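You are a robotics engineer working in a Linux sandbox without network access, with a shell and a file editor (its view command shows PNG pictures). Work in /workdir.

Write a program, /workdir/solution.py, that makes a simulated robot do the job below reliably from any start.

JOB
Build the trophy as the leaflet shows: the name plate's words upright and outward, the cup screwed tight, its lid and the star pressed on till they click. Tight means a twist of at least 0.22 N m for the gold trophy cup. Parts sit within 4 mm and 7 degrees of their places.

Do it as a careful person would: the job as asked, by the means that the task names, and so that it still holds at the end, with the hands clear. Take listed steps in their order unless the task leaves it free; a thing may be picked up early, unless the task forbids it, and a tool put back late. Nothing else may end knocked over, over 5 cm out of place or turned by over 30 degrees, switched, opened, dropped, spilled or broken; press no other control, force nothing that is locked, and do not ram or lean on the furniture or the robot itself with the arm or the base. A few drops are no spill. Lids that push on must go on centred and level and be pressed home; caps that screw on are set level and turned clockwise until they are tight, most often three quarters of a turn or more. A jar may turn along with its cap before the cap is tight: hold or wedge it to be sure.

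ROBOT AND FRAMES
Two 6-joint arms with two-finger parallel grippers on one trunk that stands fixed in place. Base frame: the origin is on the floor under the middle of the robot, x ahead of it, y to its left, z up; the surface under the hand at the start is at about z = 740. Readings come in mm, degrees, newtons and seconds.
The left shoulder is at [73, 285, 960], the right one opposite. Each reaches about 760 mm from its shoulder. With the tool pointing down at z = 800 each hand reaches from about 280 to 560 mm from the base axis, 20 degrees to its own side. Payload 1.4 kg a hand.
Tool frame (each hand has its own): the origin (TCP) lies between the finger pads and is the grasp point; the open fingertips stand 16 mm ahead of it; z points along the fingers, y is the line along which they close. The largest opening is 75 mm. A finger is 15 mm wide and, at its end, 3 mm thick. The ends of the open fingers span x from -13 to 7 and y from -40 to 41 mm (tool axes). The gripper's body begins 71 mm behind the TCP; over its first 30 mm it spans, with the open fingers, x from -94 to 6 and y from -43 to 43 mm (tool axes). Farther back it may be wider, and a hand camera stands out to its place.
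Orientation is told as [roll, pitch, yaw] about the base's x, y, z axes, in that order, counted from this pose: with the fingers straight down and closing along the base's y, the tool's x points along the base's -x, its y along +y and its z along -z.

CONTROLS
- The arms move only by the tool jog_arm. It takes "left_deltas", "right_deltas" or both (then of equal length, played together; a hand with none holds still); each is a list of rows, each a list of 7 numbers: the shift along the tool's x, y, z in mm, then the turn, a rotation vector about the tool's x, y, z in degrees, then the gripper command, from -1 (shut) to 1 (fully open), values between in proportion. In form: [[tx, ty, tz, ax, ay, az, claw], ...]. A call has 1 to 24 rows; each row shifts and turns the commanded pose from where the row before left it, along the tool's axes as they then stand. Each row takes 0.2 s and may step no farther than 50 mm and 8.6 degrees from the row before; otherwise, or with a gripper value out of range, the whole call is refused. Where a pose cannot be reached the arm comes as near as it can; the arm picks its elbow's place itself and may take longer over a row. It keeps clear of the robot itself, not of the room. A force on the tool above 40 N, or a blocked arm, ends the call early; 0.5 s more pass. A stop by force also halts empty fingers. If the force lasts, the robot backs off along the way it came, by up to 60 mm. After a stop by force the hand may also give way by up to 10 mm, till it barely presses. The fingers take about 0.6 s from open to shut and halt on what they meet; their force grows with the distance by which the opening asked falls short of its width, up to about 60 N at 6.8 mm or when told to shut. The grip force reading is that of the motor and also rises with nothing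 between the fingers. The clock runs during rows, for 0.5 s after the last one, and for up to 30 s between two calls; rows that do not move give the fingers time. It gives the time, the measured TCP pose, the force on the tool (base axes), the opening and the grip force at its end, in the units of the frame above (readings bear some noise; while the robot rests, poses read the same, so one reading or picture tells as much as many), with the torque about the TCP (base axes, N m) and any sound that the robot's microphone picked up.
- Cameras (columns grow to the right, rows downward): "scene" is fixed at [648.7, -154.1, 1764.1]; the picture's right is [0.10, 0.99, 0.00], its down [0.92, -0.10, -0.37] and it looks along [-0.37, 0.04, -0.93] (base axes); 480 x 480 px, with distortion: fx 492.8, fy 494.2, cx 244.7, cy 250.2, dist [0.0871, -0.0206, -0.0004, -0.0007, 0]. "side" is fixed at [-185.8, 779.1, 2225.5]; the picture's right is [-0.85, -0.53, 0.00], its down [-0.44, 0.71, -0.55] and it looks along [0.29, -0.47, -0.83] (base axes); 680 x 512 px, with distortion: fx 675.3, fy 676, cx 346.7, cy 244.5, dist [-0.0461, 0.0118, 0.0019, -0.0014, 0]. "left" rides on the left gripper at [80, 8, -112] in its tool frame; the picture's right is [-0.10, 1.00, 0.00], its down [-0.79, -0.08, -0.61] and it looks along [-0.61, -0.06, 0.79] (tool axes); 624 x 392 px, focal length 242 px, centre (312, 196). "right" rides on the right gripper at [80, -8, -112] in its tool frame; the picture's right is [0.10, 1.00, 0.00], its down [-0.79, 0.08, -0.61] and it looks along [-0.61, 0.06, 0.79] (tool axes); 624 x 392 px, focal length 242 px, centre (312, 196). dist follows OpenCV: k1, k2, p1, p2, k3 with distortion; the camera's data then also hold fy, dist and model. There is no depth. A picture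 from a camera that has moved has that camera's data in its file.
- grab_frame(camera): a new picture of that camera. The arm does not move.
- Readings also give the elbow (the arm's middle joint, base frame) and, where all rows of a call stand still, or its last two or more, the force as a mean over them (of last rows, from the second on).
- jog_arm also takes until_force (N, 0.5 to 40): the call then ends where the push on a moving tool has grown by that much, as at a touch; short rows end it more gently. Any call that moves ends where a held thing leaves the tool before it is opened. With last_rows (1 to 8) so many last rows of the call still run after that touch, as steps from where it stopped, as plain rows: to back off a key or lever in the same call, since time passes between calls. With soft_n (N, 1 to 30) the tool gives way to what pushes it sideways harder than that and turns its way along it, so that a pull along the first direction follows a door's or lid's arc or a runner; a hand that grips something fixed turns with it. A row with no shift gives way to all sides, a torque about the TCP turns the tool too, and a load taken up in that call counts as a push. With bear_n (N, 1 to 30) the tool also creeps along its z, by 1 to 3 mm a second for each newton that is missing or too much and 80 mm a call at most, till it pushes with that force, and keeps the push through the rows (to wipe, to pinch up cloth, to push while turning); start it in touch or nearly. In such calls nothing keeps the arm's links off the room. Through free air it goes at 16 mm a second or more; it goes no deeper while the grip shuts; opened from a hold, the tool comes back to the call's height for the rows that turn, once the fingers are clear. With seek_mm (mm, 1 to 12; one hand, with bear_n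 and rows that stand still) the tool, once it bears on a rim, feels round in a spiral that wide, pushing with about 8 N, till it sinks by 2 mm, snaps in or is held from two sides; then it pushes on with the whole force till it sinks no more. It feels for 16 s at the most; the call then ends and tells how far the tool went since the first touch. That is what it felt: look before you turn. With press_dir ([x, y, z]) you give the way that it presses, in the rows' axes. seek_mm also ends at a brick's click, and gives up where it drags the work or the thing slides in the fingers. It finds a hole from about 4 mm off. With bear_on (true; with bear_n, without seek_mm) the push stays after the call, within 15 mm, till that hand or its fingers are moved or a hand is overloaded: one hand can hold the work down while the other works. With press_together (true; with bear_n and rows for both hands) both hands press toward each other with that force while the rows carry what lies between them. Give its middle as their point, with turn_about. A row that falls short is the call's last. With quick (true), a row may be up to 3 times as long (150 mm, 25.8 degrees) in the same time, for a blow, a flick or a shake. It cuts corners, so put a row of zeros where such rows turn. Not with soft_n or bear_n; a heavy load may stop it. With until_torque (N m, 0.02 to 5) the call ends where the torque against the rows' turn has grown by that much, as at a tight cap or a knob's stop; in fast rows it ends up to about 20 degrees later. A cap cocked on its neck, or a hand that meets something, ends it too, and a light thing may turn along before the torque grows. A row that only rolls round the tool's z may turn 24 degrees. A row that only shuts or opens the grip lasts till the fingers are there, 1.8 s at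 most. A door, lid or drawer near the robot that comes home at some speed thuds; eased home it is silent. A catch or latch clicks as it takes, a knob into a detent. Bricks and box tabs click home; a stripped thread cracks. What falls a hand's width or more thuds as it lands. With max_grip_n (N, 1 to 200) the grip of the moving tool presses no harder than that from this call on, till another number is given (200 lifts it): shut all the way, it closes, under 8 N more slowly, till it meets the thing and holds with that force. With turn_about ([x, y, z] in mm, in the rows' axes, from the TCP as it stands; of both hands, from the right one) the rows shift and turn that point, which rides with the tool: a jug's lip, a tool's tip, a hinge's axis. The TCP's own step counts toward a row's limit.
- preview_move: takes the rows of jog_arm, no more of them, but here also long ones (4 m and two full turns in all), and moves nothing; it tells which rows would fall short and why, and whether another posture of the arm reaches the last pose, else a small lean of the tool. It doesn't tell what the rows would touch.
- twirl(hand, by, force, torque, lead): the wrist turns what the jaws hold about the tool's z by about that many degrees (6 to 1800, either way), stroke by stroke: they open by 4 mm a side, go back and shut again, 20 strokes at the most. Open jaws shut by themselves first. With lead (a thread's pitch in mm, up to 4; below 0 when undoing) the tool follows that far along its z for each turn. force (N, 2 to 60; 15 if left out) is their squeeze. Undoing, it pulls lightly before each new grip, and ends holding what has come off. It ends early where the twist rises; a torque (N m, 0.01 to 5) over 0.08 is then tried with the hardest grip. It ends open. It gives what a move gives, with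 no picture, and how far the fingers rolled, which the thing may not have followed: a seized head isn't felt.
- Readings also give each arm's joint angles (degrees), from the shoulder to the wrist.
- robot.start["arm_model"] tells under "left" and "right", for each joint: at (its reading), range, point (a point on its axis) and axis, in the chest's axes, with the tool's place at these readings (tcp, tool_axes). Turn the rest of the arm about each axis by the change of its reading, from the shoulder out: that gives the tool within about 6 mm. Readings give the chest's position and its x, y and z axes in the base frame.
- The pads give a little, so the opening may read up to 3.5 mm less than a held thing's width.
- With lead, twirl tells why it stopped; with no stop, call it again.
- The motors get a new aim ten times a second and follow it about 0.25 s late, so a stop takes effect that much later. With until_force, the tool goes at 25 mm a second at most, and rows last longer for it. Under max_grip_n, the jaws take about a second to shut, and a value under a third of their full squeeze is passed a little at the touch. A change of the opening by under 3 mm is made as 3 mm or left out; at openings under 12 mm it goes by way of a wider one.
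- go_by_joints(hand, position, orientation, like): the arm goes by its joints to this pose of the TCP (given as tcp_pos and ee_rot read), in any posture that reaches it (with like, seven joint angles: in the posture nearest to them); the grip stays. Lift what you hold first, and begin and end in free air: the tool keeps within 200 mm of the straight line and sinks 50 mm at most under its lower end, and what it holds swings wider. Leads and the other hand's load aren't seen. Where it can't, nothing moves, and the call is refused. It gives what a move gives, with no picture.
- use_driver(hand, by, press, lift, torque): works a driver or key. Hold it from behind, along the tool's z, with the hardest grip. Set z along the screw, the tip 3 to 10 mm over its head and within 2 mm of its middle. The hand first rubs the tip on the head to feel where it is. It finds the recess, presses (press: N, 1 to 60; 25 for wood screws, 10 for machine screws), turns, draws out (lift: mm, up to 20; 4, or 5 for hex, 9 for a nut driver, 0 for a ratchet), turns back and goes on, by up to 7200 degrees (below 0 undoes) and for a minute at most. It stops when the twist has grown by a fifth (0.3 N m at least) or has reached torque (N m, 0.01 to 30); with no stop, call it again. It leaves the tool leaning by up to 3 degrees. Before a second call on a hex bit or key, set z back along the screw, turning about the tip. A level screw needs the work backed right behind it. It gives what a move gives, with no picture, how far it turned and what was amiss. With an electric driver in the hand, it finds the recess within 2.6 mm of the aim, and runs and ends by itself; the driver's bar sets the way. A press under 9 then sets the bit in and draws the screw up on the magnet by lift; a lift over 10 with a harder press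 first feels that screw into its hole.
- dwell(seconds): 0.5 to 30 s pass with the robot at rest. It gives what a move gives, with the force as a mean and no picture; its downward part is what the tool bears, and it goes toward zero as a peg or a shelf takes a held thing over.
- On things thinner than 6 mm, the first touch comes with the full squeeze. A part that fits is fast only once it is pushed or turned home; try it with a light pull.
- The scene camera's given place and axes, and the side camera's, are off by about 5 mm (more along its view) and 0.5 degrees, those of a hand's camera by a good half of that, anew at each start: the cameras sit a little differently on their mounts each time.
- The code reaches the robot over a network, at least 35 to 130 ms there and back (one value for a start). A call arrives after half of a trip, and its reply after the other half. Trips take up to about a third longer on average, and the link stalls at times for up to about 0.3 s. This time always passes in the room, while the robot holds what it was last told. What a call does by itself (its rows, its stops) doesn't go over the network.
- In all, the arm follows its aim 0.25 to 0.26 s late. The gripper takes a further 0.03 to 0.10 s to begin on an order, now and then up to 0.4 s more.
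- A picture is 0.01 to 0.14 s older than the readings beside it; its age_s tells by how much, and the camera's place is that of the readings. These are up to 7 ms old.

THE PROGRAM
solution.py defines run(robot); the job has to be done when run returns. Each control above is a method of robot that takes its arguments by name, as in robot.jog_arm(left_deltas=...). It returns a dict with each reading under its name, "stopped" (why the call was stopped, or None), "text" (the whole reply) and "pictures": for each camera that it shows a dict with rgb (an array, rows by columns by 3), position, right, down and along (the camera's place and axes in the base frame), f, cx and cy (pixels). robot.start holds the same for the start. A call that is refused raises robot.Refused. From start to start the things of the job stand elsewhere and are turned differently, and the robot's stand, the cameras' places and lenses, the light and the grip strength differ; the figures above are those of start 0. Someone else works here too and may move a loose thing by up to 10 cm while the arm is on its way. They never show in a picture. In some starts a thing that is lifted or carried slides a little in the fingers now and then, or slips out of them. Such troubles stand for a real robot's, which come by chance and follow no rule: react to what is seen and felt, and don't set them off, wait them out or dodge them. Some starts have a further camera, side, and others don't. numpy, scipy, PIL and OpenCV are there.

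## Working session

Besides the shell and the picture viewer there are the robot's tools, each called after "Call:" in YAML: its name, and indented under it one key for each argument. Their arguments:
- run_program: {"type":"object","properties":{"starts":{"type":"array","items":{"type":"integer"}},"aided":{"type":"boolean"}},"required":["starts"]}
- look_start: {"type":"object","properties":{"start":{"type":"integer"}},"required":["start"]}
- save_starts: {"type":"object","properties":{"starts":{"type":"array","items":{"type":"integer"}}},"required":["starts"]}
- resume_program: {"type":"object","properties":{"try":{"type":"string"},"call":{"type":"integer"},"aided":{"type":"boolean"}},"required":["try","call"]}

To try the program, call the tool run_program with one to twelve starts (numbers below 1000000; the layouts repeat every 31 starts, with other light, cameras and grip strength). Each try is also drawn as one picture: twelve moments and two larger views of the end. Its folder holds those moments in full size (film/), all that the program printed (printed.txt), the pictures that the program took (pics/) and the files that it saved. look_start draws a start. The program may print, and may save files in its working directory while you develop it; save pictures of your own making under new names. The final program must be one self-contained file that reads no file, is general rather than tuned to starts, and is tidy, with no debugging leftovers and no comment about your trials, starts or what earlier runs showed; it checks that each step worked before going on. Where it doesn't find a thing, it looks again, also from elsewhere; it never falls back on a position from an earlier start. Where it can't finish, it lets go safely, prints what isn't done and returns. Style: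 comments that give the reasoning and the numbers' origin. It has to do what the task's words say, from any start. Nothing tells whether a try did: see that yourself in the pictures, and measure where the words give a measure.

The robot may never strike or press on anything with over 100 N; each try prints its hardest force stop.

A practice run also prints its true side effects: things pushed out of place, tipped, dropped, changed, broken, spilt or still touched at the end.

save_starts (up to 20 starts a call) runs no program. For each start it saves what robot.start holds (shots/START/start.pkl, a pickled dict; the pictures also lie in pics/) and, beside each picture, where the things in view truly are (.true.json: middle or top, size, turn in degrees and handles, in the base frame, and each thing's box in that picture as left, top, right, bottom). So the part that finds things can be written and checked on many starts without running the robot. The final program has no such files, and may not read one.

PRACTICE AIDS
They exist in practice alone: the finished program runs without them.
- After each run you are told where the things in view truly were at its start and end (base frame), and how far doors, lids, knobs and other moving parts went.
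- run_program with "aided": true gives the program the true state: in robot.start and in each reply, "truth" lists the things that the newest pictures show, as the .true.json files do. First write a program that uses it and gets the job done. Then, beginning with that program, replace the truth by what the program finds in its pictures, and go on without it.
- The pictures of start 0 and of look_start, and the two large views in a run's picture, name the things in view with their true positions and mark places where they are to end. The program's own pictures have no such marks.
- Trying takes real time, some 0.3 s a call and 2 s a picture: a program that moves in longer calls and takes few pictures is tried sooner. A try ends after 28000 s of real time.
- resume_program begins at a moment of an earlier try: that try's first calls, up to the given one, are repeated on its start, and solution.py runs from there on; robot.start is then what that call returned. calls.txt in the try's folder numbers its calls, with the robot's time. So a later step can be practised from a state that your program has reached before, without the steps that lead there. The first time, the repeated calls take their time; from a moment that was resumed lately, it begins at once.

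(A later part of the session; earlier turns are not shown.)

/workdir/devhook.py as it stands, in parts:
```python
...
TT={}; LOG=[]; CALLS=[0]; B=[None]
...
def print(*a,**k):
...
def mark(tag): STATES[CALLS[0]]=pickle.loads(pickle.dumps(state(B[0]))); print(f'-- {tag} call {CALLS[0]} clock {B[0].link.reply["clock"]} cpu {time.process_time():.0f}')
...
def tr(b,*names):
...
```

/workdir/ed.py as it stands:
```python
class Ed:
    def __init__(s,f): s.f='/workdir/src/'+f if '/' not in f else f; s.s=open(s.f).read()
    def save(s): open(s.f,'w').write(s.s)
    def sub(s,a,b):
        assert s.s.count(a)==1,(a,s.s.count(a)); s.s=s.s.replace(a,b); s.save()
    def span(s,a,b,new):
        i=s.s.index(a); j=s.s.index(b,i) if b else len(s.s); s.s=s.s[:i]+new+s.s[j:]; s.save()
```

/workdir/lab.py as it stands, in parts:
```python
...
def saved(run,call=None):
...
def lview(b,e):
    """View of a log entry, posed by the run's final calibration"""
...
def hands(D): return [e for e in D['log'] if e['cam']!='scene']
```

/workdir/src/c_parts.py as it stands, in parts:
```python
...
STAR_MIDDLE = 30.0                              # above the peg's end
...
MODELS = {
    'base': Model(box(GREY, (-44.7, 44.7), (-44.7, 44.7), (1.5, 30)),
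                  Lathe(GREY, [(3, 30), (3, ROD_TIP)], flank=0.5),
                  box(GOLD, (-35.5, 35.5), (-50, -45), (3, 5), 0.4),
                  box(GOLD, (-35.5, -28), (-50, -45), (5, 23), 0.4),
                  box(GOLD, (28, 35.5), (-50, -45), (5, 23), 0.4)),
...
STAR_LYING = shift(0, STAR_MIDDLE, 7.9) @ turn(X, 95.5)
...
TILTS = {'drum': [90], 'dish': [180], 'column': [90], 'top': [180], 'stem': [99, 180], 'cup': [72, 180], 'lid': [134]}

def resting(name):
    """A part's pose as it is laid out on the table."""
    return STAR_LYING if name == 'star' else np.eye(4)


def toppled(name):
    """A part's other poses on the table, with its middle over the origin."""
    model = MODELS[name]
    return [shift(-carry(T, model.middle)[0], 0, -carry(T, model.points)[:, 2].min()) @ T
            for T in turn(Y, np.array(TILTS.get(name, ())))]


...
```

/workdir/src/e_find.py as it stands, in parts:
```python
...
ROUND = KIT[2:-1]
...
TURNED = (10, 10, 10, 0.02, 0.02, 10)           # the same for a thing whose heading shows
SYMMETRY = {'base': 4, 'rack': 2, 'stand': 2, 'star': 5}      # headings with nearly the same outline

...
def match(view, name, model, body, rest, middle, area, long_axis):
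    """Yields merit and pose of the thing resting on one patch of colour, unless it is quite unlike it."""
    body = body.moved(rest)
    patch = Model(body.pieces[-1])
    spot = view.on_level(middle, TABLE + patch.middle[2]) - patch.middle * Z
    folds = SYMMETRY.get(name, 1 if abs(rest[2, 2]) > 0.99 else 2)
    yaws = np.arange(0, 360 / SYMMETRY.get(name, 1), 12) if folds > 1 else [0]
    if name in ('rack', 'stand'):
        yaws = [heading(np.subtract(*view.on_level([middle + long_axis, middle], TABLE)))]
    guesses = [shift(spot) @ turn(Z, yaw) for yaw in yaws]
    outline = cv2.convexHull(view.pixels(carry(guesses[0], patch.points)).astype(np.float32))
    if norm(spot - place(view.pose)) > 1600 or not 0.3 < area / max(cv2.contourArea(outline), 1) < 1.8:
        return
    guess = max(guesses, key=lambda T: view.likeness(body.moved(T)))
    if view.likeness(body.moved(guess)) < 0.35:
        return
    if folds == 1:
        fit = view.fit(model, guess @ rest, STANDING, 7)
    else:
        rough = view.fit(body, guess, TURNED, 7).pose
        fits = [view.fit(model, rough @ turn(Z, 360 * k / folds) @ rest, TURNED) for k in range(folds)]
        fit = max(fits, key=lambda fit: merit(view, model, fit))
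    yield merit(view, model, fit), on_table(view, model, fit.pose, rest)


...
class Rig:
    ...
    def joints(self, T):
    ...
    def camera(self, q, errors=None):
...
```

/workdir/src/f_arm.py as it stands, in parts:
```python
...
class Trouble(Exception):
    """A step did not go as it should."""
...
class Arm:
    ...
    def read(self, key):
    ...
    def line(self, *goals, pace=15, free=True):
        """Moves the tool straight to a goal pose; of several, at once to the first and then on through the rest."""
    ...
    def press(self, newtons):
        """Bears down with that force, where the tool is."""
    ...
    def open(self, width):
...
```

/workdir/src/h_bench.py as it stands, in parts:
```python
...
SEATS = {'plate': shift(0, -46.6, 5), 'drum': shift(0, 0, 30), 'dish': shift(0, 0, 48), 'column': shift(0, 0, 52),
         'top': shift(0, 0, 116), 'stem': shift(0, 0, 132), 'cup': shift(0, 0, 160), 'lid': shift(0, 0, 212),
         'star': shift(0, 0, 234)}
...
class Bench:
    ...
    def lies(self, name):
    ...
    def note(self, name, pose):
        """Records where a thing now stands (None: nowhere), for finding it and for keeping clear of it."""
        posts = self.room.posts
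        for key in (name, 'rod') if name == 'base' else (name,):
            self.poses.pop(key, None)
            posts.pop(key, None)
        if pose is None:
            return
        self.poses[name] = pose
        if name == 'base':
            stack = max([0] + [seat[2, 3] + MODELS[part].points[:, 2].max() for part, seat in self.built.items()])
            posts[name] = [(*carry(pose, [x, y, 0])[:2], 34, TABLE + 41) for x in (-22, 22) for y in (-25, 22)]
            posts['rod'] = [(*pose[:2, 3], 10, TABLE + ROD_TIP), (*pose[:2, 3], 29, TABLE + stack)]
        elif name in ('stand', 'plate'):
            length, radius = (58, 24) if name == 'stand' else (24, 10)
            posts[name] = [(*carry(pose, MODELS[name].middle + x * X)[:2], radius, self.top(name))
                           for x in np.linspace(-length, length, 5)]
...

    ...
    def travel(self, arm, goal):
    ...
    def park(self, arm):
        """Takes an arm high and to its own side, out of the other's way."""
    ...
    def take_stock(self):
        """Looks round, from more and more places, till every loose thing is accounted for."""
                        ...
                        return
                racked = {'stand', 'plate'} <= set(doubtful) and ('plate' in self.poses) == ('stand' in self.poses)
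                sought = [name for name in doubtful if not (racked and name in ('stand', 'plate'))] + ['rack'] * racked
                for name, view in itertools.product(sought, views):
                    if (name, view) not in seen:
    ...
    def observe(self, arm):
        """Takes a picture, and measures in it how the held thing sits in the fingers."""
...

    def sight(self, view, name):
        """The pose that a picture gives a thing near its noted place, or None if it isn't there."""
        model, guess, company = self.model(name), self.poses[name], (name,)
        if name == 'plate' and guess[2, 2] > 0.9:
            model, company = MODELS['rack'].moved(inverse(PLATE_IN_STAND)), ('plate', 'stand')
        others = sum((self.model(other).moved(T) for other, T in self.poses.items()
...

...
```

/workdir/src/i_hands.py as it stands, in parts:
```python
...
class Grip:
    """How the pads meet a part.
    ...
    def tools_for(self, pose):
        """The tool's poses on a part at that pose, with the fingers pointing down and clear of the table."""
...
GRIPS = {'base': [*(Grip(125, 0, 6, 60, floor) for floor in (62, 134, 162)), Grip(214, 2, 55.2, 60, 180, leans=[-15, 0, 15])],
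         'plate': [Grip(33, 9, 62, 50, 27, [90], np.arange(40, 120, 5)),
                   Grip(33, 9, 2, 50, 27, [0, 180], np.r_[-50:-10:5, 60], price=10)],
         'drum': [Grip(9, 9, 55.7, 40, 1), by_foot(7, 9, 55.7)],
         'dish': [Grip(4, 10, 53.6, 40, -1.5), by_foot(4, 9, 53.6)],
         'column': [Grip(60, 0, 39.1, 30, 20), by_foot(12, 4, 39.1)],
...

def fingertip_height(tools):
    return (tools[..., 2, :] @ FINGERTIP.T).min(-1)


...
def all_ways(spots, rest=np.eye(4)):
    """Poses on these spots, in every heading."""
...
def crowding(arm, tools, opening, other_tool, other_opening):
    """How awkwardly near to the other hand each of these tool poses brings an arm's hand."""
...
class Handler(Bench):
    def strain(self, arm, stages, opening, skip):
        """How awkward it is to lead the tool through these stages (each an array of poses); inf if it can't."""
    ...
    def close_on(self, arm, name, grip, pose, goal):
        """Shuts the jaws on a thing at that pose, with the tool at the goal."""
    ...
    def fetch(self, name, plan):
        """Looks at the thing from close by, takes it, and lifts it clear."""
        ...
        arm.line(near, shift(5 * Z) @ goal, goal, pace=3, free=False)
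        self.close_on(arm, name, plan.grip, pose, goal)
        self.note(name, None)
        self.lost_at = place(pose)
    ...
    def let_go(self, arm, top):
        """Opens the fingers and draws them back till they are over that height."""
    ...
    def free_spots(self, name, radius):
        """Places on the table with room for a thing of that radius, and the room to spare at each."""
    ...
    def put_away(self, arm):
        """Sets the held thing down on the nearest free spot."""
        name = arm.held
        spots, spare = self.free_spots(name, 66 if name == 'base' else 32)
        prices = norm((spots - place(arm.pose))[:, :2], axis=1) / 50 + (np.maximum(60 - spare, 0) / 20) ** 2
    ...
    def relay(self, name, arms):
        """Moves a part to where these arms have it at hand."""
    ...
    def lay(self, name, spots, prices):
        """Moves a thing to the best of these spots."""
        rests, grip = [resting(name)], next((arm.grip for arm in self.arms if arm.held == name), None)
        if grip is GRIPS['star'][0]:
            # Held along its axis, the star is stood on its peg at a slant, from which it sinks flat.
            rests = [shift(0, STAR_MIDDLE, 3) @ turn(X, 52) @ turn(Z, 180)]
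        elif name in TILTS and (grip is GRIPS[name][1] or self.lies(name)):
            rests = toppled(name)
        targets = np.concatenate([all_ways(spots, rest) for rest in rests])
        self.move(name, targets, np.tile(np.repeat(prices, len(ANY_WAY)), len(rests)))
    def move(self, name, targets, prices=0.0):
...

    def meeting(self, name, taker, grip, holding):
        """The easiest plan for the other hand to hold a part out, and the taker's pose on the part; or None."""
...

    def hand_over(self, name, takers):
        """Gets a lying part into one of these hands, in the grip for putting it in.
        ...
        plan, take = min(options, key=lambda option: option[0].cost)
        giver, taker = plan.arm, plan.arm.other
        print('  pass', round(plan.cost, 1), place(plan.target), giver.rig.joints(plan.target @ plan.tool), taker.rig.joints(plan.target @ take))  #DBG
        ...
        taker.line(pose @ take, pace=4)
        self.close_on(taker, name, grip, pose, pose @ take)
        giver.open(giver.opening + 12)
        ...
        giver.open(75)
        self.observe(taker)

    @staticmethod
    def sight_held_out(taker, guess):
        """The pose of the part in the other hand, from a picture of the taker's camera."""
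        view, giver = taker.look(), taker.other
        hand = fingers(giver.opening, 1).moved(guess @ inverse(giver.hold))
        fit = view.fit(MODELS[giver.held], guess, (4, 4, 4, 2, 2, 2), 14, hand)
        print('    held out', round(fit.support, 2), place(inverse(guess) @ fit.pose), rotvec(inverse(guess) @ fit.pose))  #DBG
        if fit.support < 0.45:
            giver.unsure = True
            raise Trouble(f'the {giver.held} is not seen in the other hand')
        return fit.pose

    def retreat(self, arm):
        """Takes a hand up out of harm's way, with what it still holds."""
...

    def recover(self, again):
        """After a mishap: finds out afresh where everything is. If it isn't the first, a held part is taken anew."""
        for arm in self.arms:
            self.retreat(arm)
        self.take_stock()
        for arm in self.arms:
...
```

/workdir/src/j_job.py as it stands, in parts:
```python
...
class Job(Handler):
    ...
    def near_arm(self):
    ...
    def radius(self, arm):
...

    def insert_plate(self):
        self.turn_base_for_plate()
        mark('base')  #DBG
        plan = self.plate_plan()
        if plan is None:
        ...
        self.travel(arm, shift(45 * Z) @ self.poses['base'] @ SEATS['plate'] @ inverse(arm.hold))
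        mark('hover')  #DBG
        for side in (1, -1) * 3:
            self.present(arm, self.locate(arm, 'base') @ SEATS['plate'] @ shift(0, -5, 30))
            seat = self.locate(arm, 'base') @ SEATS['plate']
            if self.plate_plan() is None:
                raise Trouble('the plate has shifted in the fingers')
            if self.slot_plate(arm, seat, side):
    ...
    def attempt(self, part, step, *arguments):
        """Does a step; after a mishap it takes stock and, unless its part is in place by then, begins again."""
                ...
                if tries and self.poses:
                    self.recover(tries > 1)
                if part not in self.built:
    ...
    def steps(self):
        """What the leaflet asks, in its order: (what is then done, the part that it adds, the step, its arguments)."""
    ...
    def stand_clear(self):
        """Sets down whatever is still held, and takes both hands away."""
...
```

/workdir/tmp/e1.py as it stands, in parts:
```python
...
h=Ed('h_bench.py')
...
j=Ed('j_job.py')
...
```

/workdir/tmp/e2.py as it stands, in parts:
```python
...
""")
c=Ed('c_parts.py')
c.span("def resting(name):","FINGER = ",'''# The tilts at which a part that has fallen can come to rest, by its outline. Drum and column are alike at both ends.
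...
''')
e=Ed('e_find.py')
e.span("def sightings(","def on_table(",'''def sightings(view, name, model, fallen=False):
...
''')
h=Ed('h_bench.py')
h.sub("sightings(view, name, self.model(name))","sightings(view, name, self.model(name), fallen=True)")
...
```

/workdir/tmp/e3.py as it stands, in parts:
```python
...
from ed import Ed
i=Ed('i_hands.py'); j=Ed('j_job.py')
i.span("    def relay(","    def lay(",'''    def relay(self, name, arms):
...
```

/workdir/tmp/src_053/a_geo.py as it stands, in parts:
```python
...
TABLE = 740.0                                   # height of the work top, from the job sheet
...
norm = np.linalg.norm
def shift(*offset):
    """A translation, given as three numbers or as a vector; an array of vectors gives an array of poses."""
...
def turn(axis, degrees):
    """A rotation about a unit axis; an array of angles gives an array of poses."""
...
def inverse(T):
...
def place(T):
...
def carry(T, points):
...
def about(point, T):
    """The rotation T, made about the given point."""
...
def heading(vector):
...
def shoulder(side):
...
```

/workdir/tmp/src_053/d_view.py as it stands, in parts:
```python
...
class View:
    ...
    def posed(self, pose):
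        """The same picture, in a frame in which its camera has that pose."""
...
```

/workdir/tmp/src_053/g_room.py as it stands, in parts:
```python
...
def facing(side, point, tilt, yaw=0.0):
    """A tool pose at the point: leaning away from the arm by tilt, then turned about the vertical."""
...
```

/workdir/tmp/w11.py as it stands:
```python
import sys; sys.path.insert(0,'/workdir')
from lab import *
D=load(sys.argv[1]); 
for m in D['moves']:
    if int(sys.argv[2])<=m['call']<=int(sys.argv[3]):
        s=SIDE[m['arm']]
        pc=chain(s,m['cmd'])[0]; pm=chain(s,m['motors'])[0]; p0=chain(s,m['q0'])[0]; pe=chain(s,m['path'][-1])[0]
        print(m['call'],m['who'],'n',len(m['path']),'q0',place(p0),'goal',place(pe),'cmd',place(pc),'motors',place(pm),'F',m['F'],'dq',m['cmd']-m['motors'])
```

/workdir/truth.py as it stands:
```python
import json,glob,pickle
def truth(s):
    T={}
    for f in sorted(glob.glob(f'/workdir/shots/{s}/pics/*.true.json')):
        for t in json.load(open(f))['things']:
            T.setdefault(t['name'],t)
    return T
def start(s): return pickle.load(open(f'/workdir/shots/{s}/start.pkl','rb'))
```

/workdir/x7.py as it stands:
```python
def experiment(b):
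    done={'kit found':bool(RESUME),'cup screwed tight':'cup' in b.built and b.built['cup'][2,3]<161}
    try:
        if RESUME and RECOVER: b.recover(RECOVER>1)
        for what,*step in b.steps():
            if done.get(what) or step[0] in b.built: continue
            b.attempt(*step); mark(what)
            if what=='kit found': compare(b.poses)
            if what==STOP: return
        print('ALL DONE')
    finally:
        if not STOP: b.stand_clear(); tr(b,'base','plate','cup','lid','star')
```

```bash
cd /workdir; cat > tmp/e4.py <<'EOF'
import sys; sys.path.insert(0,'/workdir')
from ed import Ed
i=Ed('i_hands.py'); j=Ed('j_job.py'); c=Ed('c_parts.py'); e=Ed('e_find.py'); h=Ed('h_bench.py')
c.span("def resting(name):","def toppled(",'''def resting(name):
    """A part's pose as it is laid out on the table; the plate's, once it is out of its stand."""
    return {'star': STAR_LYING, 'plate': shift(0, -19, 1) @ turn(X, -90)}.get(name, np.eye(4))


''')
e.sub("'stand': 2, 'star': 5}      #","'stand': 2, 'plate': 2, 'star': 5}      #")
e.sub("    if name in ('rack', 'stand'):\n","    if SYMMETRY.get(name) == 2:\n")
h.sub("        elif name in ('stand', 'plate'):\n","        elif name in ('stand', 'plate') and not self.lies(name):\n")
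h.sub("        if name == 'plate' and guess[2, 2] > 0.9:\n","        if name == 'plate' and not self.lies(name):\n")
h.sub("('plate' in self.poses) == ('stand' in self.poses)\n","('plate' in self.poses) == ('stand' in self.poses)\n                racked &= not self.lies('plate')\n")
h.sub("    def sight(self, view, name):",'''    def read_plate(self, arm):
        """1 if the held plate shows its words upright, -1 if upside down, 0 if it shows its blank back."""
        view = self.observe(arm).posed(arm.rig.mount)
        z, x = np.mgrid[3:35.1:0.5, -26:26.1:0.5]
        pixels = view.pixels(carry(arm.hold, np.dstack([x, 0 * x - 1, z])))
        face = cv2.remap(view.rgb.mean(2) + 5, pixels.astype(np.float32), None, cv2.INTER_LINEAR)
        # Ink is what is darker than its surroundings. The words darken the face by 6 to 14 percent, and as
        # their capitals stand over the small letters, their centre lies about 3 mm above the plate's.
        ink = np.maximum(0.94 - face / cv2.morphologyEx(face, cv2.MORPH_CLOSE, np.ones((15, 15))), 0)
        print('    words', ink.mean(), np.average(z - 19, weights=ink + 1e-9))  #DBG
        return np.sign((ink * (z - z.mean())).sum()) if ink.mean() > 0.03 else 0

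    def sight(self, view, name):''')
i.sub("""np.arange(40, 120, 5)),
""","""np.arange(40, 65, 5)), Grip(33, 14, 62, 50, 0, [90], np.arange(75, 106, 5)),
""")
i.span("        rests, grip = [resting(name)]","        elif name in TILTS",'''        rests, grip = [resting(name)], next((arm.grip for arm in self.arms if arm.held == name), None)
        if grip is GRIPS['star'][0]:
            # Held along its axis, the star is stood on its peg at a slant, from which it sinks flat.
            rests = [shift(0, STAR_MIDDLE, 3) @ turn(X, 52) @ turn(Z, 180)]
        elif name == 'plate' and grip in GRIPS[name][::2]:
            rests = [np.eye(4)]
''')
i.sub('''        """Sets the held thing down on the nearest free spot."""
        name = arm.held
''','''        """Sets the held thing down on the nearest free spot, the way it was picked up."""
        name, arm.hold = arm.held, arm.first_hold
''')
i.span("    def meeting(","    def hand_over(",'''    def meetings(self, name, taker, takes):
        """Yields plans for the other hand to hold a part out, each with one of the taker's poses on the part."""
        giver = taker.other
        spots = np.mgrid[280:461:60, -120:121:80, 900:1061:80].reshape(3, -1).T
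        wrists = (turn(X, np.arange(-60, 61, 20))[:, None] @ turn(Z, np.arange(-90, 91, 30))).reshape(-1, 4, 4)
        tools = np.array([facing(taker.side, spot, np.arange(10, 91, 20)) for spot in spots])
        tools = (tools[..., None, :, :] @ wrists).reshape(-1, 4, 4)
        prices = self.strain(taker, [tools, tools @ shift(-70 * Z)], 60, ()) + (leaning(tools) / 25) ** 2
        tools, prices = tools[prices < 30], prices[prices < 30]
        grasps = self.grasps(name, [giver], [giver.grip if giver.held else GRIPS[name][1]])
        for take, (_, grip, own, taking) in itertools.product(takes, grasps):
            # The star's points leave so little to hold that it has to be taken in an easy, well measured posture.
            if len(own) and (name != 'star' or taking.min() < 4):
                grasp = giver, grip, own, taking + crowding(giver, own, grip.width, take, GRIPS[name][0].opening)
                if plan := self.plan(name, tools @ inverse(take), prices, (0,), lean=120, grasps=[grasp]):
                    yield plan, take

''')
i.span("    def hand_over(","        giver, taker = plan.arm",'''    def hand_over(self, name, takers, flip=np.eye(4)):
        """Gets a part into one of these hands in the grip for putting it in, and returns that hand.

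        A lying part can only be picked up from its side, but has to be put in along its axis. So the
        other hand picks it up and holds it out. flip: takes the part as if it were turned by that.
        """
        grip = GRIPS[name][0]
        takes = flip @ grip.tools[leaning(grip.tools) < 56]
        if name in ROUND:
            takes = takes[(leaning(takes) < 1) & (abs(takes[:, 0, 1]) > 0.999)]     # across the jaws that hold it
        for _ in range(3):
            options = [option for taker in takers for option in self.meetings(name, taker, takes)]
            if options:
                break
            self.relay(name, [taker.other for taker in takers])
        else:
            raise Trouble(f'the {name} cannot be held out')
        plan, take = min(options, key=lambda option: option[0].cost)
''')
i.sub("self.close_on(taker, name, grip, pose, pose @ take)","self.close_on(taker, name, grip, pose @ flip, pose @ take)")
i.sub("""        self.observe(taker)

""","""        self.observe(taker)
        return taker

    def regrip_plate(self):
        \"\"\"Passes the plate from hand to hand till it is held by its upper corners, its words toward the camera.\"\"\"
        words = 0
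        for _ in range(5):
            # Each pass changes the edge that is held and, unless the words are merely upside down, the face.
            flip = about(MODELS['plate'].middle, turn(Y if words else X, 180))
            words = self.read_plate(self.hand_over('plate', [arm.other for arm in self.arms if arm.held] or self.arms, flip))
            if words > 0:
                return
        raise Trouble('the words on the plate cannot be made out')

""")
i.sub("def fingertip_height(tools):",'''def leaning(tools):
    """The angles by which tools lean from pointing straight down."""
    return np.degrees(np.arccos(np.clip(-tools[..., 2, 2], -1, 1)))


def fingertip_height(tools):''')
i.span("        for arm in self.arms:\n            if arm.held not in (None, 'plate')",None,'''        doubtful = [arm for arm in self.arms if arm.held and (arm.unsure or again)]
        for arm in self.arms:
            arm.unsure = False
        for arm in doubtful:
            if arm.held == 'plate':
                self.regrip_plate()
            else:
                self.put_away(arm)
''')
j.sub("""    def insert_plate(self):
""","""    def insert_plate(self):
        if self.lies('plate'):
            self.regrip_plate()
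""")
j.sub("""        mark('hover')  #DBG
""","""        mark('hover')  #DBG
        # Taken by its faces, straight from the stand, the plate is seen edge on and can't be read.
        if arm.grip.width > 2 and self.read_plate(arm) < 1:
            arm.unsure = True
            raise Trouble('the plate is held the wrong way round')
""")
EOF
python tmp/e4.py; cat > x11.py <<'EOF'
def drop(b,tilt):
    name='plate'; spots,spare=b.free_spots(name,32); prices=(np.maximum(110-spare,0)/20)**2+(norm(spots[:,:2]-[430,0],axis=1)/100)**2
    k=np.argsort(prices)[:60]; spots,prices=spots[k],prices[k]
    plan=b.plan(name,all_ways(spots,shift(25*Z)@turn(X,tilt)),np.repeat(prices,24),lean=100,grasps=b.grasps(name,b.arms,GRIPS[name][:1]))
    b.fetch(name,plan); arm=plan.arm; goal=plan.target@inverse(arm.hold)
    b.travel(arm,shift(25*Z)@goal); arm.line(goal); b.lost_at=place(plan.target); b.let_go(arm,TABLE+80); arm.open(75); b.park(arm)
def experiment(b):
    for tilt in TESTS:
        drop(b,tilt); tr(b,'plate'); mark('dropped'); t=dict(TT['plate'])
        b.recover(False); print('found',carry(b.poses['plate'],MODELS['plate'].middle),heading(b.poses['plate'][:3,0]),'truth',t)
        if tilt is not TESTS[-1]: b.regrip_plate()
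    b.attempt('plate',b.insert_plate); tr(b,'plate','base')
EOF
python build.py x11.py 051_start9 55 "TESTS=[-30,30,-35]"
```

```text
(no output)
```

Call:
resume_program:
  try: "051_start9"
  call: 55
  aided: true

```text
start 9: the program ran to its end; ended at 151 s after 31 calls; force stops 0; side effects: none; picture: runs/057_start9/film.png
truly, at the start (base frame, mm): trophy base middle [412.0, 34.0, 824.0], turned 174.0 degrees; silver name plate middle [661.0, 16.0, 763.0], turned -73.0 degrees; white marble drum middle [446.0, -225.0, 749.0], turned 159.0 degrees; gold column dish middle [562.0, -49.0, 746.0], turned -163.0 degrees; blue column middle [575.0, 187.0, 775.0], turned -39.0 degrees; silver column top middle [565.0, -454.0, 748.0], turned -41.0 degrees; gold cup stem middle [465.0, -87.0, 754.0], turned 45.0 degrees; gold trophy cup middle [576.0, -311.0, 769.0], turned 152.0 degrees; gold cup lid middle [664.0, -156.0, 755.0], turned 167.0 degrees; red star middle [498.0, 219.0, 746.0], turned -85.0 degrees; parts stand middle [669.0, -8.0, 747.0], turned -73.0 degrees
truly, at the end (base frame, mm): trophy base middle [412.0, 34.0, 824.0], turned 174.0 degrees; silver name plate middle [404.0, -116.0, 741.0], turned -42.0 degrees; white marble drum middle [446.0, -225.0, 749.0], turned 159.0 degrees; gold column dish middle [562.0, -49.0, 746.0], turned -163.0 degrees; blue column middle [575.0, 187.0, 775.0], turned -39.0 degrees; silver column top middle [565.0, -454.0, 748.0], turned -41.0 degrees; gold cup stem middle [465.0, -87.0, 754.0], turned 45.0 degrees; gold trophy cup middle [576.0, -311.0, 769.0], turned 152.0 degrees; gold cup lid middle [664.0, -156.0, 755.0], turned 167.0 degrees; red star middle [498.0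, 219.0, 746.0], turned -85.0 degrees
found [ 412.14 -117.51  741.  ] 138.11228911617255 truth {'name': 'silver name plate', 'centre': [404.0, -116.0, 741.0], 'size': [62.0, 2.0, 38.0], 'yaw': -42.0, 'tilt': 90, 'foot_top_z': [740.0, 742.0]}
experiment>regrip_plate>hand_over>relay>lay>move Trouble('there is no way to move the plate')
```

```bash
cd /workdir; python sh.py 057_start9 55 100 | head -30; cat > tmp/t23.py <<'EOF'
import sys; sys.path.insert(0,'/workdir')
import lab; from lab import *
b,D=saved('057_start9'); g=GRIPS['plate'][1]
for a in b.arms:
    T=g.tools_for(b.poses['plate']); print(a.name,a.rig.joints(T).round(), [t for _,_,_,t in b.grasps('plate',[a],[g])])
EOF
python tmp/t23.py
```

```text
59 sight plate 0.84 0.85 [0.6 1.2 -2.3] [0 0.1 -0.9]
66 shut plate 60.8 [0.8 0.7 0.8] [0.2 -0.1 -0.3]
68 other 0.94 0.94 [0 -1.1 0] [0.3 0 -0.4]
68 hold plate 0.94 [-0.2 0.3 -0.2] [-0.1 -0.1 0.1] 60.9
76 -- dropped call 76 clock 136.6 cpu 1
82 sight base 0.84 0.73 [0.8 -1.1 -0.5] [0 0 -0.3]
82 sight base 0.85 0.73 [0 0.1 -0.5] [0 0 -0.1]
82 seated plate 0.61 0.0 0 0.43 [-0.1 -0.7 -4]
82 sight drum 0.31 0.0 [10.7 -7 0.2] [0 0 0]
82 sight drum 0.31 0.0 [10.7 -7 0.2] [0 0 0]
82 sight dish 0.75 0.81 [0.3 -1.5 -0.1] [0 0 0]
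82 sight column 0.81 0.82 [2.1 -0.9 -0.4] [0 0 0]
82 sight top 0.4 0.0 [-32.7 -9.1 -0.3] [0 0 0]
82 sight top 0.16 0.0 [21.1 -38.1 2.3] [0 0 0]
82 sight stem 0.9 0.9 [0.5 -1.5 0] [0 0 0]
82 sight cup 0.57 0.0 [-1.9 -4.7 0.3] [0 0 0]
82 sight cup 0.57 0.0 [-1.9 -4.7 0.3] [0 0 0]
82 sight lid 0.74 0.0 [-0.7 -1.6 -0.2] [0 0 0]
82 sight lid 0.74 0.0 [-0.7 -1.6 -0.2] [0 0 0]
82 sight star 0.74 0.72 [1.7 -1.2 -0.2] [0 0 -0.5]
82 sight stand 0.65 0.64 [-0.3 -1.2 0.3] [0 0 0.1]
84 sight base 0.8 0.71 [-1.6 0.1 -1.2] [0 0.2 0.3]
84 seated plate 0.79 0.0 0 0.55 [0.2 -0.1 -6.5]
84 sight drum 0.87 0.89 [-1.2 -0.4 -0.2] [0 0 0]
84 sight top 0.83 0.74 [-0.8 0.3 0] [0 0 0]
84 sight cup 0.79 0.85 [-1.9 1.4 -0.2] [0 0 0]
84 sight lid 0.51 0.66 [-1.9 1.8 0] [0 0 0]
86 sight base 0.9 0.83 [2.1 1.4 0.9] [0 0.1 0.1]
86 seated plate 0.45 0.0 3 0.35 [0 0.6 -1.4]
86 stock ['plate'] {'plate': array([ 424.83, -103.37, 741. ])}
left [[nan nan nan nan nan nan]
 [nan nan nan nan nan nan]
 [nan nan nan nan nan nan]
 [nan nan nan nan nan nan]
 [nan nan nan nan nan nan]
 [nan nan nan nan nan nan]
 [nan nan nan nan nan nan]] [array([], dtype=float64)]
right [[ 21.  32. 130.   8.  85. 152.]
 [ 22.  32. 125.  16.  87. 153.]
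 [ 23.  34. 120.  24.  90. 154.]
 [ 24.  36. 114.  33.  92. 155.]
 [ 25.  39. 108.  41.  94. 156.]
 [ 26.  42. 102.  49.  96. 157.]
 [ 27.  45.  95.  57.  97. 158.]] [array([], dtype=float64)]
```

```bash
cd /workdir; python - <<'EOF'
from ed import Ed
i=Ed('i_hands.py'); i.sub("Grip(33, 14, 62, 50, 0, [90], np.arange(75, 106, 5))","Grip(33, 14, 62, 50, 0, [90, 270], np.r_[75:106:5, 255:286:5])")
EOF
python build.py x11.py 051_start9 55 "TESTS=[-30,30,-35]"
```

```text
(no output)
```

Call:
resume_program:
  try: "051_start9"
  call: 55
  aided: true

```text
start 9: the program ran to its end; ended at 176 s after 45 calls; force stops 0; side effects: none; picture: runs/058_start9/film.png
truly, at the start (base frame, mm): trophy base middle [412.0, 34.0, 824.0], turned 174.0 degrees; silver name plate middle [661.0, 16.0, 763.0], turned -73.0 degrees; white marble drum middle [446.0, -225.0, 749.0], turned 159.0 degrees; gold column dish middle [562.0, -49.0, 746.0], turned -163.0 degrees; blue column middle [575.0, 187.0, 775.0], turned -39.0 degrees; silver column top middle [565.0, -454.0, 748.0], turned -41.0 degrees; gold cup stem middle [465.0, -87.0, 754.0], turned 45.0 degrees; gold trophy cup middle [576.0, -311.0, 769.0], turned 152.0 degrees; gold cup lid middle [664.0, -156.0, 755.0], turned 167.0 degrees; red star middle [498.0, 219.0, 746.0], turned -85.0 degrees; parts stand middle [669.0, -8.0, 747.0], turned -73.0 degrees
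truly, at the end (base frame, mm): trophy base middle [412.0, 34.0, 824.0], turned 174.0 degrees; silver name plate middle [398.0, -116.0, 741.0], turned -63.0 degrees; white marble drum middle [446.0, -225.0, 749.0], turned 159.0 degrees; gold column dish middle [562.0, -49.0, 746.0], turned -163.0 degrees; blue column middle [575.0, 187.0, 775.0], turned -39.0 degrees; silver column top middle [565.0, -454.0, 748.0], turned -41.0 degrees; gold cup stem middle [465.0, -87.0, 754.0], turned 45.0 degrees; gold trophy cup middle [576.0, -311.0, 769.0], turned 152.0 degrees; gold cup lid middle [664.0, -156.0, 755.0], turned 167.0 degrees; red star middle [498.0, 219.0, 746.0], turned -85.0 degrees; parts stand middle [668.0, -8.0, 747.0], turned -73.0 degrees
found [ 401.18 -109.68  741.  ] -56.81368707721388 truth {'name': 'silver name plate', 'centre': [394.0, -108.0, 741.0], 'size': [62.0, 2.0, 38.0], 'yaw': -57.0, 'tilt': 90, 'foot_top_z': [740.0, 742.0]}
experiment>regrip_plate>hand_over>fetch>close_on Trouble('the fingers did not close on the plate as they should')
```

```bash
cd /workdir; python sh.py 058_start9 86 900 'Mishap|pass|held out|stock|shut|found|move|hold|words|home' plate | cut -c1-150 | head -70
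```

```text
86 stock ['plate'] {'plate': array([ 385.28, -120.08, 741. ])}
86 found [401.2 -109.7 741] -56.8 truth {'name': 'silver name plate', 'centre': [394.0, -108.0, 741.0], 'size': [62.0, 2.0, 38.0], 'yaw': -57.0, 'tilt
86 pass 14.1 [282.8 -125.3 901.2] [4.3 28.6 114.8 61.9 51.2 56.7] [63.3 17 136.4 -43.7 91.5 -0.2]
98 shut plate 0.0 [2.7 1.6 6.4] [0.3 -0.3 -0.1]
```

```bash
cd /workdir; python sh.py 058_start9 87 99 ; python tmp/w11.py 058_start9 90 99; python tmp/crop.py 058_start9 100 3 84 90 @plate
```

```text
90 sight plate 0.96 0.95 [-2.3 3 1.4] [0 0 -0.2]
98 shut plate 0.0 [2.7 1.6 6.4] [0.3 -0.3 -0.1]
91 nudge n 1 q0 [ 399.19 -111.63  785.04] goal [ 400.05 -109.13  785.07] cmd [ 401.71 -104.73  786.37] motors [ 399.7 -108.7  784.9] F [ 1.3 -0.1 -0.1] dq [ 0.1  -0.07 -0.26 -0.42 -0.46  0.61]
92 line n 2 q0 [ 399.99 -109.34  784.78] goal [ 406.54 -104.81  765.34] cmd [ 409.28 -101.45  763.05] motors [ 404.2 -104.5  764.6] F [-1.5 -1.3  0.6] dq [ 0.27  0.81 -1.01 -0.4   0.75  0.46]
93 nudge n 1 q0 [ 404.59 -105.05  764.72] goal [ 406.51 -104.69  764.81] cmd [ 409.79 -102.41  766.29] motors [ 405.8 -104.8  764.7] F [ 0.2 -0.9 -0.1] dq [ 0.09 -0.07 -0.26 -0.6   0.04 -0.6 ]
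94 nudge n 1 q0 [ 405.81 -104.95  764.57] goal [ 406.54 -104.68  764.6 ] cmd [ 410.25 -102.74  766.35] motors [ 407.5 -103.9  764.7] F [ 0.8  0.1 -0.2] dq [ 0.05 -0.16 -0.14 -0.34  0.12 -0.5 ]
95 line n 6 q0 [ 407.63 -103.99  764.83] goal [ 407.66 -104.08  752.45] cmd [ 406.   -106.4   746.86] motors [ 408.1 -104.4  755.6] F [-1.2 -0.2  4.4] dq [ 0.08  1.07  0.53 -1.13  0.48  0.19]
96 nudge n 2 q0 [ 407.97 -104.02  755.72] goal [ 407.68 -104.19  752.51] cmd [ 408.62 -104.14  748.54] motors [ 407.9 -103.8  755.4] F [-1.3 -0.4  4. ] dq [-0.07  1.13 -0.15 -0.82  0.05 -0.04]
97 shut n 1 q0 [ 408.07 -103.96  755.52] goal [ 408.07 -103.96  755.52] cmd [ 409.42 -102.95  756.88] motors [ 407.9 -103.3  756.3] F [ 0.2  0.6 -0.5] dq [-0.04 -0.04 -0.08 -0.19  0.06 -0.01]Traceback (most recent call last):
  File "/workdir/tmp/crop.py", line 10, in <module>
    uv=v.pixels(carry(e['poses'][focus[0]],[0,0,15.]) if focus else carry(v.tool,[0,0,25.]))
                      ~~~~~~~~~~^^^^^^^^^^
KeyError: 'plate'
```

View /workdir/tmp/o.png

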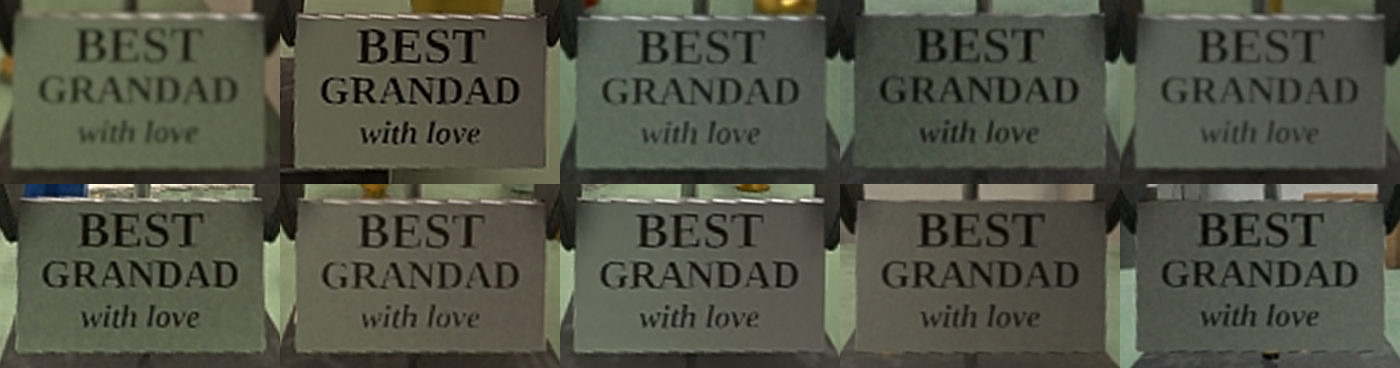

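```bash
cd /workdir; python - <<'EOF'
from ed import Ed
i=Ed('i_hands.py'); i.sub("""        self.close_on(arm, name, plan.grip, pose, goal)
""","""        if name == 'plate' and self.lies(name):
            arm.press(7)                        # or the fingertips would ride up over its 2 mm
        self.close_on(arm, name, plan.grip, pose, goal)
""")
EOF
python build.py x11.py 051_start9 55 "TESTS=[-30,30,-35]"
```

```text
(no output)
```

Call:
resume_program:
  try: "051_start9"
  call: 55
  aided: true

```text
start 9: the program ran to its end; ended at 627 s after 319 calls; force stops 0; side effects: none; picture: runs/059_start9/film.png
truly, at the start (base frame, mm): trophy base middle [412.0, 34.0, 824.0], turned 174.0 degrees; silver name plate middle [661.0, 16.0, 763.0], turned -73.0 degrees; white marble drum middle [446.0, -225.0, 749.0], turned 159.0 degrees; gold column dish middle [562.0, -49.0, 746.0], turned -163.0 degrees; blue column middle [575.0, 187.0, 775.0], turned -39.0 degrees; silver column top middle [565.0, -454.0, 748.0], turned -41.0 degrees; gold cup stem middle [465.0, -87.0, 754.0], turned 45.0 degrees; gold trophy cup middle [576.0, -311.0, 769.0], turned 152.0 degrees; gold cup lid middle [664.0, -156.0, 755.0], turned 167.0 degrees; red star middle [498.0, 219.0, 746.0], turned -85.0 degrees; parts stand middle [669.0, -8.0, 747.0], turned -73.0 degrees
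truly, at the end (base frame, mm): trophy base middle [412.0, 34.0, 824.0], turned 174.0 degrees; silver name plate middle [417.0, 77.0, 764.0], turned 175.0 degrees; white marble drum middle [446.0, -225.0, 749.0], turned 159.0 degrees; gold column dish middle [562.0, -49.0, 746.0], turned -163.0 degrees; blue column middle [575.0, 187.0, 775.0], turned -39.0 degrees; silver column top middle [565.0, -454.0, 748.0], turned -41.0 degrees; gold cup stem middle [465.0, -87.0, 754.0], turned 45.0 degrees; gold trophy cup middle [576.0, -311.0, 769.0], turned 152.0 degrees; gold cup lid middle [664.0, -156.0, 755.0], turned 167.0 degrees; red star middle [498.0, 219.0, 746.0], turned -85.0 degrees; parts stand middle [667.0, -8.0, 747.0], turned -73.0 degrees
found [ 419.1 -120.3  741. ] 120.58370461479697 truth {'name': 'silver name plate', 'centre': [412.0, -119.0, 741.0], 'size': [62.0, 2.0, 38.0], 'yaw': -59.0, 'tilt': 90, 'foot_top_z': [740.0, 742.0]}
found [ 500.35 -140.57  741.  ] 74.59364687011703 truth {'name': 'silver name plate', 'centre': [494.0, -137.0, 741.0], 'size': [62.0, 2.0, 38.0], 'yaw': -106.0, 'tilt': 90, 'foot_top_z': [740.0, 742.0]}
found [ 408.37 -125.02  741.  ] 120.07643940546502 truth {'name': 'silver name plate', 'centre': [401.0, -123.0, 741.0], 'size': [62.0, 2.0, 38.0], 'yaw': -60.0, 'tilt': 90, 'foot_top_z': [740.0, 742.0]}
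```

```bash
cd /workdir; python sh.py 059_start9 86 900 'Mishap|pass|held out|stock|shut|found|move|hold|words|home' plate | cut -c1-150 | head -70
```

```text
86 stock ['plate'] {'plate': array([ 435.46, -110.63, 741. ])}
86 found [419.1 -120.3 741] 120.6 truth {'name': 'silver name plate', 'centre': [412.0, -119.0, 741.0], 'size': [62.0, 2.0, 38.0], 'yaw': -59.0, 'tilt
86 pass 17.3 [280.7 34.1 1061.1] [42.8 -8.6 114.6 27.9 54.9 -54.7] [40.6 -32.2 138.2 5.4 61.9 -34.1]
98 shut plate 60.8 [-0.5 0 3.4] [0.5 0 -0.2]
100 hold plate 0.73 [0.2 -0.1 -0.7] [0 0 0] 60.8
103 hold plate 0.81 [-0.6 0.3 0.6] [0 0.3 0] 60.8
106 held out 0.93 [1.4 2.2 -0.1] [2 -0.3 -0.4]
110 held out 0.84 [0 -0.2 -0.4] [-1.7 -0.3 -0.4]
117 shut plate 60.8 [-0.6 1.2 2.5] [-0.2 -0.7 0]
123 hold plate 0.85 [-0.3 -0.1 1.5] [0 -0.3 0.1] 60.8
124 hold plate 0.83 [-0.1 0 0.5] [0 -0.3 0.1] 60.8
124 words 0.0 1.7
124 pass 35.0 [285.9 -35.6 1060] [36.5 -16.5 159.7 -53.9 32.1 -90.3] [24.1 -12.3 156.2 -51.3 45.5 88.8]
126 hold plate 0.7 [0.3 -0.1 -0.9] [0 0.2 0] 60.8
130 held out 0.91 [1.6 -3.5 -0.1] [-1.1 -0.7 0]
134 held out 0.93 [-0.2 0.1 0] [-0.5 0.1 -0.4]
140 shut plate 61.0 [0.7 0.3 0.1] [-0.1 -0.1 0.4]
146 hold plate 0.84 [1 -0.3 -0.8] [0 0 0] 61.0
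147 hold plate 0.84 [0 0 0] [0 0 0] 61.0
147 words 0.1 -3.2
147 pass 31.2 [464.7 -123.2 1058] [11.2 -8 148.6 -39.9 82.1 105.6] [34.8 27.1 90.6 -6 59.6 84.8]
149 hold plate 0.84 [0.4 0.3 -0.7] [0 0 0] 61.0
152 held out 0.67 [-1 0.2 1] [-0.7 0.1 0.2]
156 held out 0.72 [-0.1 -0.6 -0.8] [2.3 -0.4 0.3]
162 shut plate 60.9 [0.5 0 -0.2] [0 0 0.1]
167 hold plate 0.65 [0.1 0 -0.2] [0 0.1 0] 60.8
168 hold plate 0.66 [0 0.1 0.1] [0 0.1 0] 60.8
168 words 0.1 3.4
178 truth plate [494, -137, 741] y-106 t90
188 stock ['plate'] {'plate': array([ 518.67, -145.62, 741. ])}
188 found [500.4 -140.6 741] 74.6 truth {'name': 'silver name plate', 'centre': [494.0, -137.0, 741.0], 'size': [62.0, 2.0, 38.0], 'yaw': -106.0, 'til
188 pass 18.6 [280.7 34.1 1061.1] [40.3 -9.4 118.2 22.5 49 -54.3] [40.6 -32.2 138.2 5.4 61.9 -34.1]
201 shut plate 60.8 [-1.6 -0.8 2.7] [-0.2 0.1 -0.3]
203 hold plate 0.71 [0.7 0 -0.4] [0.1 0.2 -0.1] 60.8
206 hold plate 0.85 [-0.6 0.2 0.5] [0.1 0.3 -0.1] 60.8
209 held out 0.9 [0.7 2.5 0.5] [2.2 -0.6 -0.4]
213 held out 0.85 [1 -0.7 -0.5] [-1.8 0.1 -0.3]
220 shut plate 60.8 [-0.8 1.2 2.4] [-0.3 -0.5 -0.5]
226 hold plate 0.84 [-0.3 -0.1 1.6] [0 -0.3 0.1] 60.8
227 hold plate 0.83 [-0.1 0 0.3] [0 -0.2 0.1] 60.8
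227 words 0.1 -3.0
227 pass 25.3 [465 42.7 1058] [15.7 4.2 143.7 -54.6 66.2 107.4] [26.9 18.2 103.3 -6.7 58.5 83.1]
231 hold plate 0.77 [0 0.3 -0.2] [0 0 0] 60.8
234 held out 0.79 [-0.5 2.5 0.6] [0.5 0 0]
238 held out 0.83 [0 0.5 0.1] [0.5 -0.1 -0.1]
244 shut plate 60.8 [-0.4 -0.5 -0.7] [-0.1 -0.1 0.2]
250 hold plate 0.76 [0.9 0 -0.2] [0 0.1 0] 60.8
251 hold plate 0.78 [0.1 0 -0.1] [0 0.1 0.1] 60.8
251 words 0.1 2.9
259 truth plate [401, -123, 741] y-60 t90
269 stock ['plate'] {'plate': array([ 424.81, -115.5 , 741. ])}
269 found [408.4 -125 741] 120.1 truth {'name': 'silver name plate', 'centre': [401.0, -123.0, 741.0], 'size': [62.0, 2.0, 38.0], 'yaw': -60.0, 'tilt'
269 pass 17.3 [280.7 34.1 1061.1] [42.8 -8.6 114.6 27.9 54.9 -54.7] [40.6 -32.2 138.2 5.4 61.9 -34.1]
282 shut plate 60.8 [-1.5 0.9 3.1] [0.6 0 -0.2]
284 hold plate 0.71 [-0.9 -0.2 -1] [-0.1 0.1 0.1] 60.8
286 hold plate 0.76 [-0.3 0 0.3] [-0.1 0.3 0.2] 60.8
289 held out 0.92 [0.5 2.4 0] [1.7 0.2 -0.2]
293 held out 0.85 [1 -0.3 -0.7] [-1.6 -0.1 -0.2]
300 shut plate 60.8 [0.9 -0.1 1] [-0.6 -0.2 -1.2]
306 hold plate 0.81 [-0.6 0 2] [-0.1 -0.3 0.1] 60.8
307 hold plate 0.83 [-0.1 0 0.2] [0 -0.2 0.1] 60.8
307 words 0.0 3.6
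307 pass 34.5 [285.9 -35.6 1060] [36.3 -17 157.9 -49.1 31.1 -92.2] [24.1 -12.3 156.2 -51.3 45.5 88.8]
309 hold plate 0.69 [0.3 -0.2 -1] [0 0.2 0] 60.8
313 held out 0.92 [1.8 -3.5 0.2] [-0.8 -0.6 -0.1]
317 held out 0.87 [-0.1 0.6 0.1] [-0.7 0.1 -0.1]
324 shut plate 60.9 [-0.1 -0.1 1.2] [0.7 -0.7 0.2]
330 hold plate 0.87 [0.5 -0.3 -0.4] [0 0 0] 60.9
331 hold plate 0.87 [0.1 0 -0.1] [0 0 0] 60.9
331 words 0.1 -3.2
```

```bash
cd /workdir; grep words runs/059_start9/dbg.txt | cut -c1-50; python - <<'EOF'
from lab import *
b,D=saved('059_start9'); e=hands(D)[-1]; v=lview(b,e); T=b.poses['base']@SEATS['plate']; g=np.mgrid[50:-12:-.25,-50:50:.25]; P=np.dstack([g[1],-np.ones_like(g[0]),g[0]])
from PIL import Image
Image.fromarray(cv2.remap(v.rgb,v.pixels(carry(T,P)).astype(np.float32),None,cv2.INTER_CUBIC).clip(0,255).astype(np.uint8)).save('tmp/o.png')
EOF
```

```text
[124]     words 0.0010073333 1.6789262310812734
[147]     words 0.08691313 -3.2335509191478944
[168]     words 0.06815475 3.3775532417524885
[227]     words 0.08717982 -2.992538593742354
[251]     words 0.07347794 2.9369290701728343
[307]     words 0.0017685762 3.5936628935593413
[331]     words 0.086731285 -3.229011587126447
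[351]     words 0.0678581 3.372037064204949
[355]     words 0.08204416 2.981201971517014
```

View /workdir/tmp/o.png

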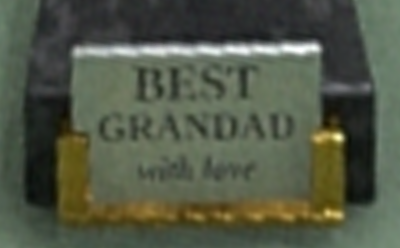

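```bash
cd /workdir; python - <<'EOF'
from ed import Ed
i=Ed('i_hands.py'); j=Ed('j_job.py')
i.span("    def recover(","        self.take_stock()",'''    def recover(self, part, again):
        """After a mishap: finds out afresh where everything is. If it isn't the first, the part is found or taken anew."""
        for arm in self.arms:
            self.retreat(arm)
        if again and part in self.poses and part != 'plate':
            self.lost_at = place(self.poses.pop(part))
''')
j.sub("self.recover(tries > 1)","self.recover(part, tries > 1)")
EOF
sed -i "s/b.recover(RECOVER>1)/b.recover(None,RECOVER>1)/" x7.py; sed -i "s/b.recover(False)/b.recover(None,False)/" x10.py x11.py
cat > x12.py <<'EOF'
def astray(b):
    spots,spare=b.free_spots('base',66); r=np.min([norm((spots-shoulder(a.side))[:,:2],axis=1) for a in b.arms],0)
    prices=((r-405)/6)**2+(np.maximum(60-spare,0)/20)**2+norm(spots-place(b.poses['base']),axis=1)/100
    b.move('base',all_ways(spots),np.repeat(prices,24)); tr(b,'base','cup','column'); print('astray',b.radius(b.near_arm()),TT['base']['centre'],TT['base']['tilt'])
def experiment(b):
    for what,*step in b.steps()[1:]:
        if step[0] in b.built: continue
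        if step[0] in ('top','cup','lid','star'):
            try: astray(b)
            except Trouble as t: print('astray failed',t); b.recover(None,False)
        b.attempt(*step); mark(what)
    print('ALL DONE'); b.stand_clear()
EOF
python build.py x12.py 051_start17 220
```

```text
(no output)
```

Call:
resume_program:
  try: "051_start17"
  call: 220
  aided: true

```text
start 17: the program ran to its end; ended at 1327 s after 603 calls; force stops 0; side effects: none; picture: runs/060_start17/film.png
truly, at the start (base frame, mm): trophy base middle [477.0, 128.0, 824.0], turned -156.0 degrees; silver name plate middle [653.0, 97.0, 763.0], turned -85.0 degrees; white marble drum middle [557.0, -145.0, 749.0], turned 118.0 degrees; gold column dish middle [647.0, -239.0, 746.0], turned -113.0 degrees; blue column middle [434.0, -69.0, 775.0], turned 155.0 degrees; silver column top middle [356.0, -50.0, 748.0], turned 136.0 degrees; gold cup stem middle [539.0, -72.0, 754.0], turned -162.0 degrees; gold trophy cup middle [343.0, -408.0, 769.0], turned 51.0 degrees; gold cup lid middle [440.0, -358.0, 755.0], turned 145.0 degrees; red star middle [323.0, 29.0, 746.0], turned -142.0 degrees; parts stand middle [656.0, 72.0, 747.0], turned -85.0 degrees
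truly, at the end (base frame, mm): trophy base middle [366.0, -299.0, 824.0], turned 90.0 degrees; silver name plate middle [410.0, -298.0, 764.0], turned 90.0 degrees; white marble drum middle [363.0, -298.0, 779.0], turned -2.0 degrees; gold column dish middle [363.0, -298.0, 794.0], turned 139.0 degrees; blue column middle [364.0, -297.0, 827.0], turned 14.0 degrees; silver column top middle [364.0, -298.0, 864.0], turned -21.0 degrees; gold cup stem middle [363.0, -298.0, 885.0], turned 50.0 degrees; gold trophy cup middle [363.0, -299.0, 928.0], turned 123.0 degrees; gold cup lid middle [363.0, -299.0, 966.0], turned 159.0 degrees; red star middle [363.0, -299.0, 998.0], turned -91.0 degrees
astray 405.0112065828532 [446.0, -155.0, 824.0] 0
astray 402.89146153712807 [444.0, -156.0, 824.0] 0
astray 403.94954460094317 [449.0, -158.0, 824.0] 0
astray 402.4862326903656 [449.0, -159.0, 824.0] 0
ALL DONE
```

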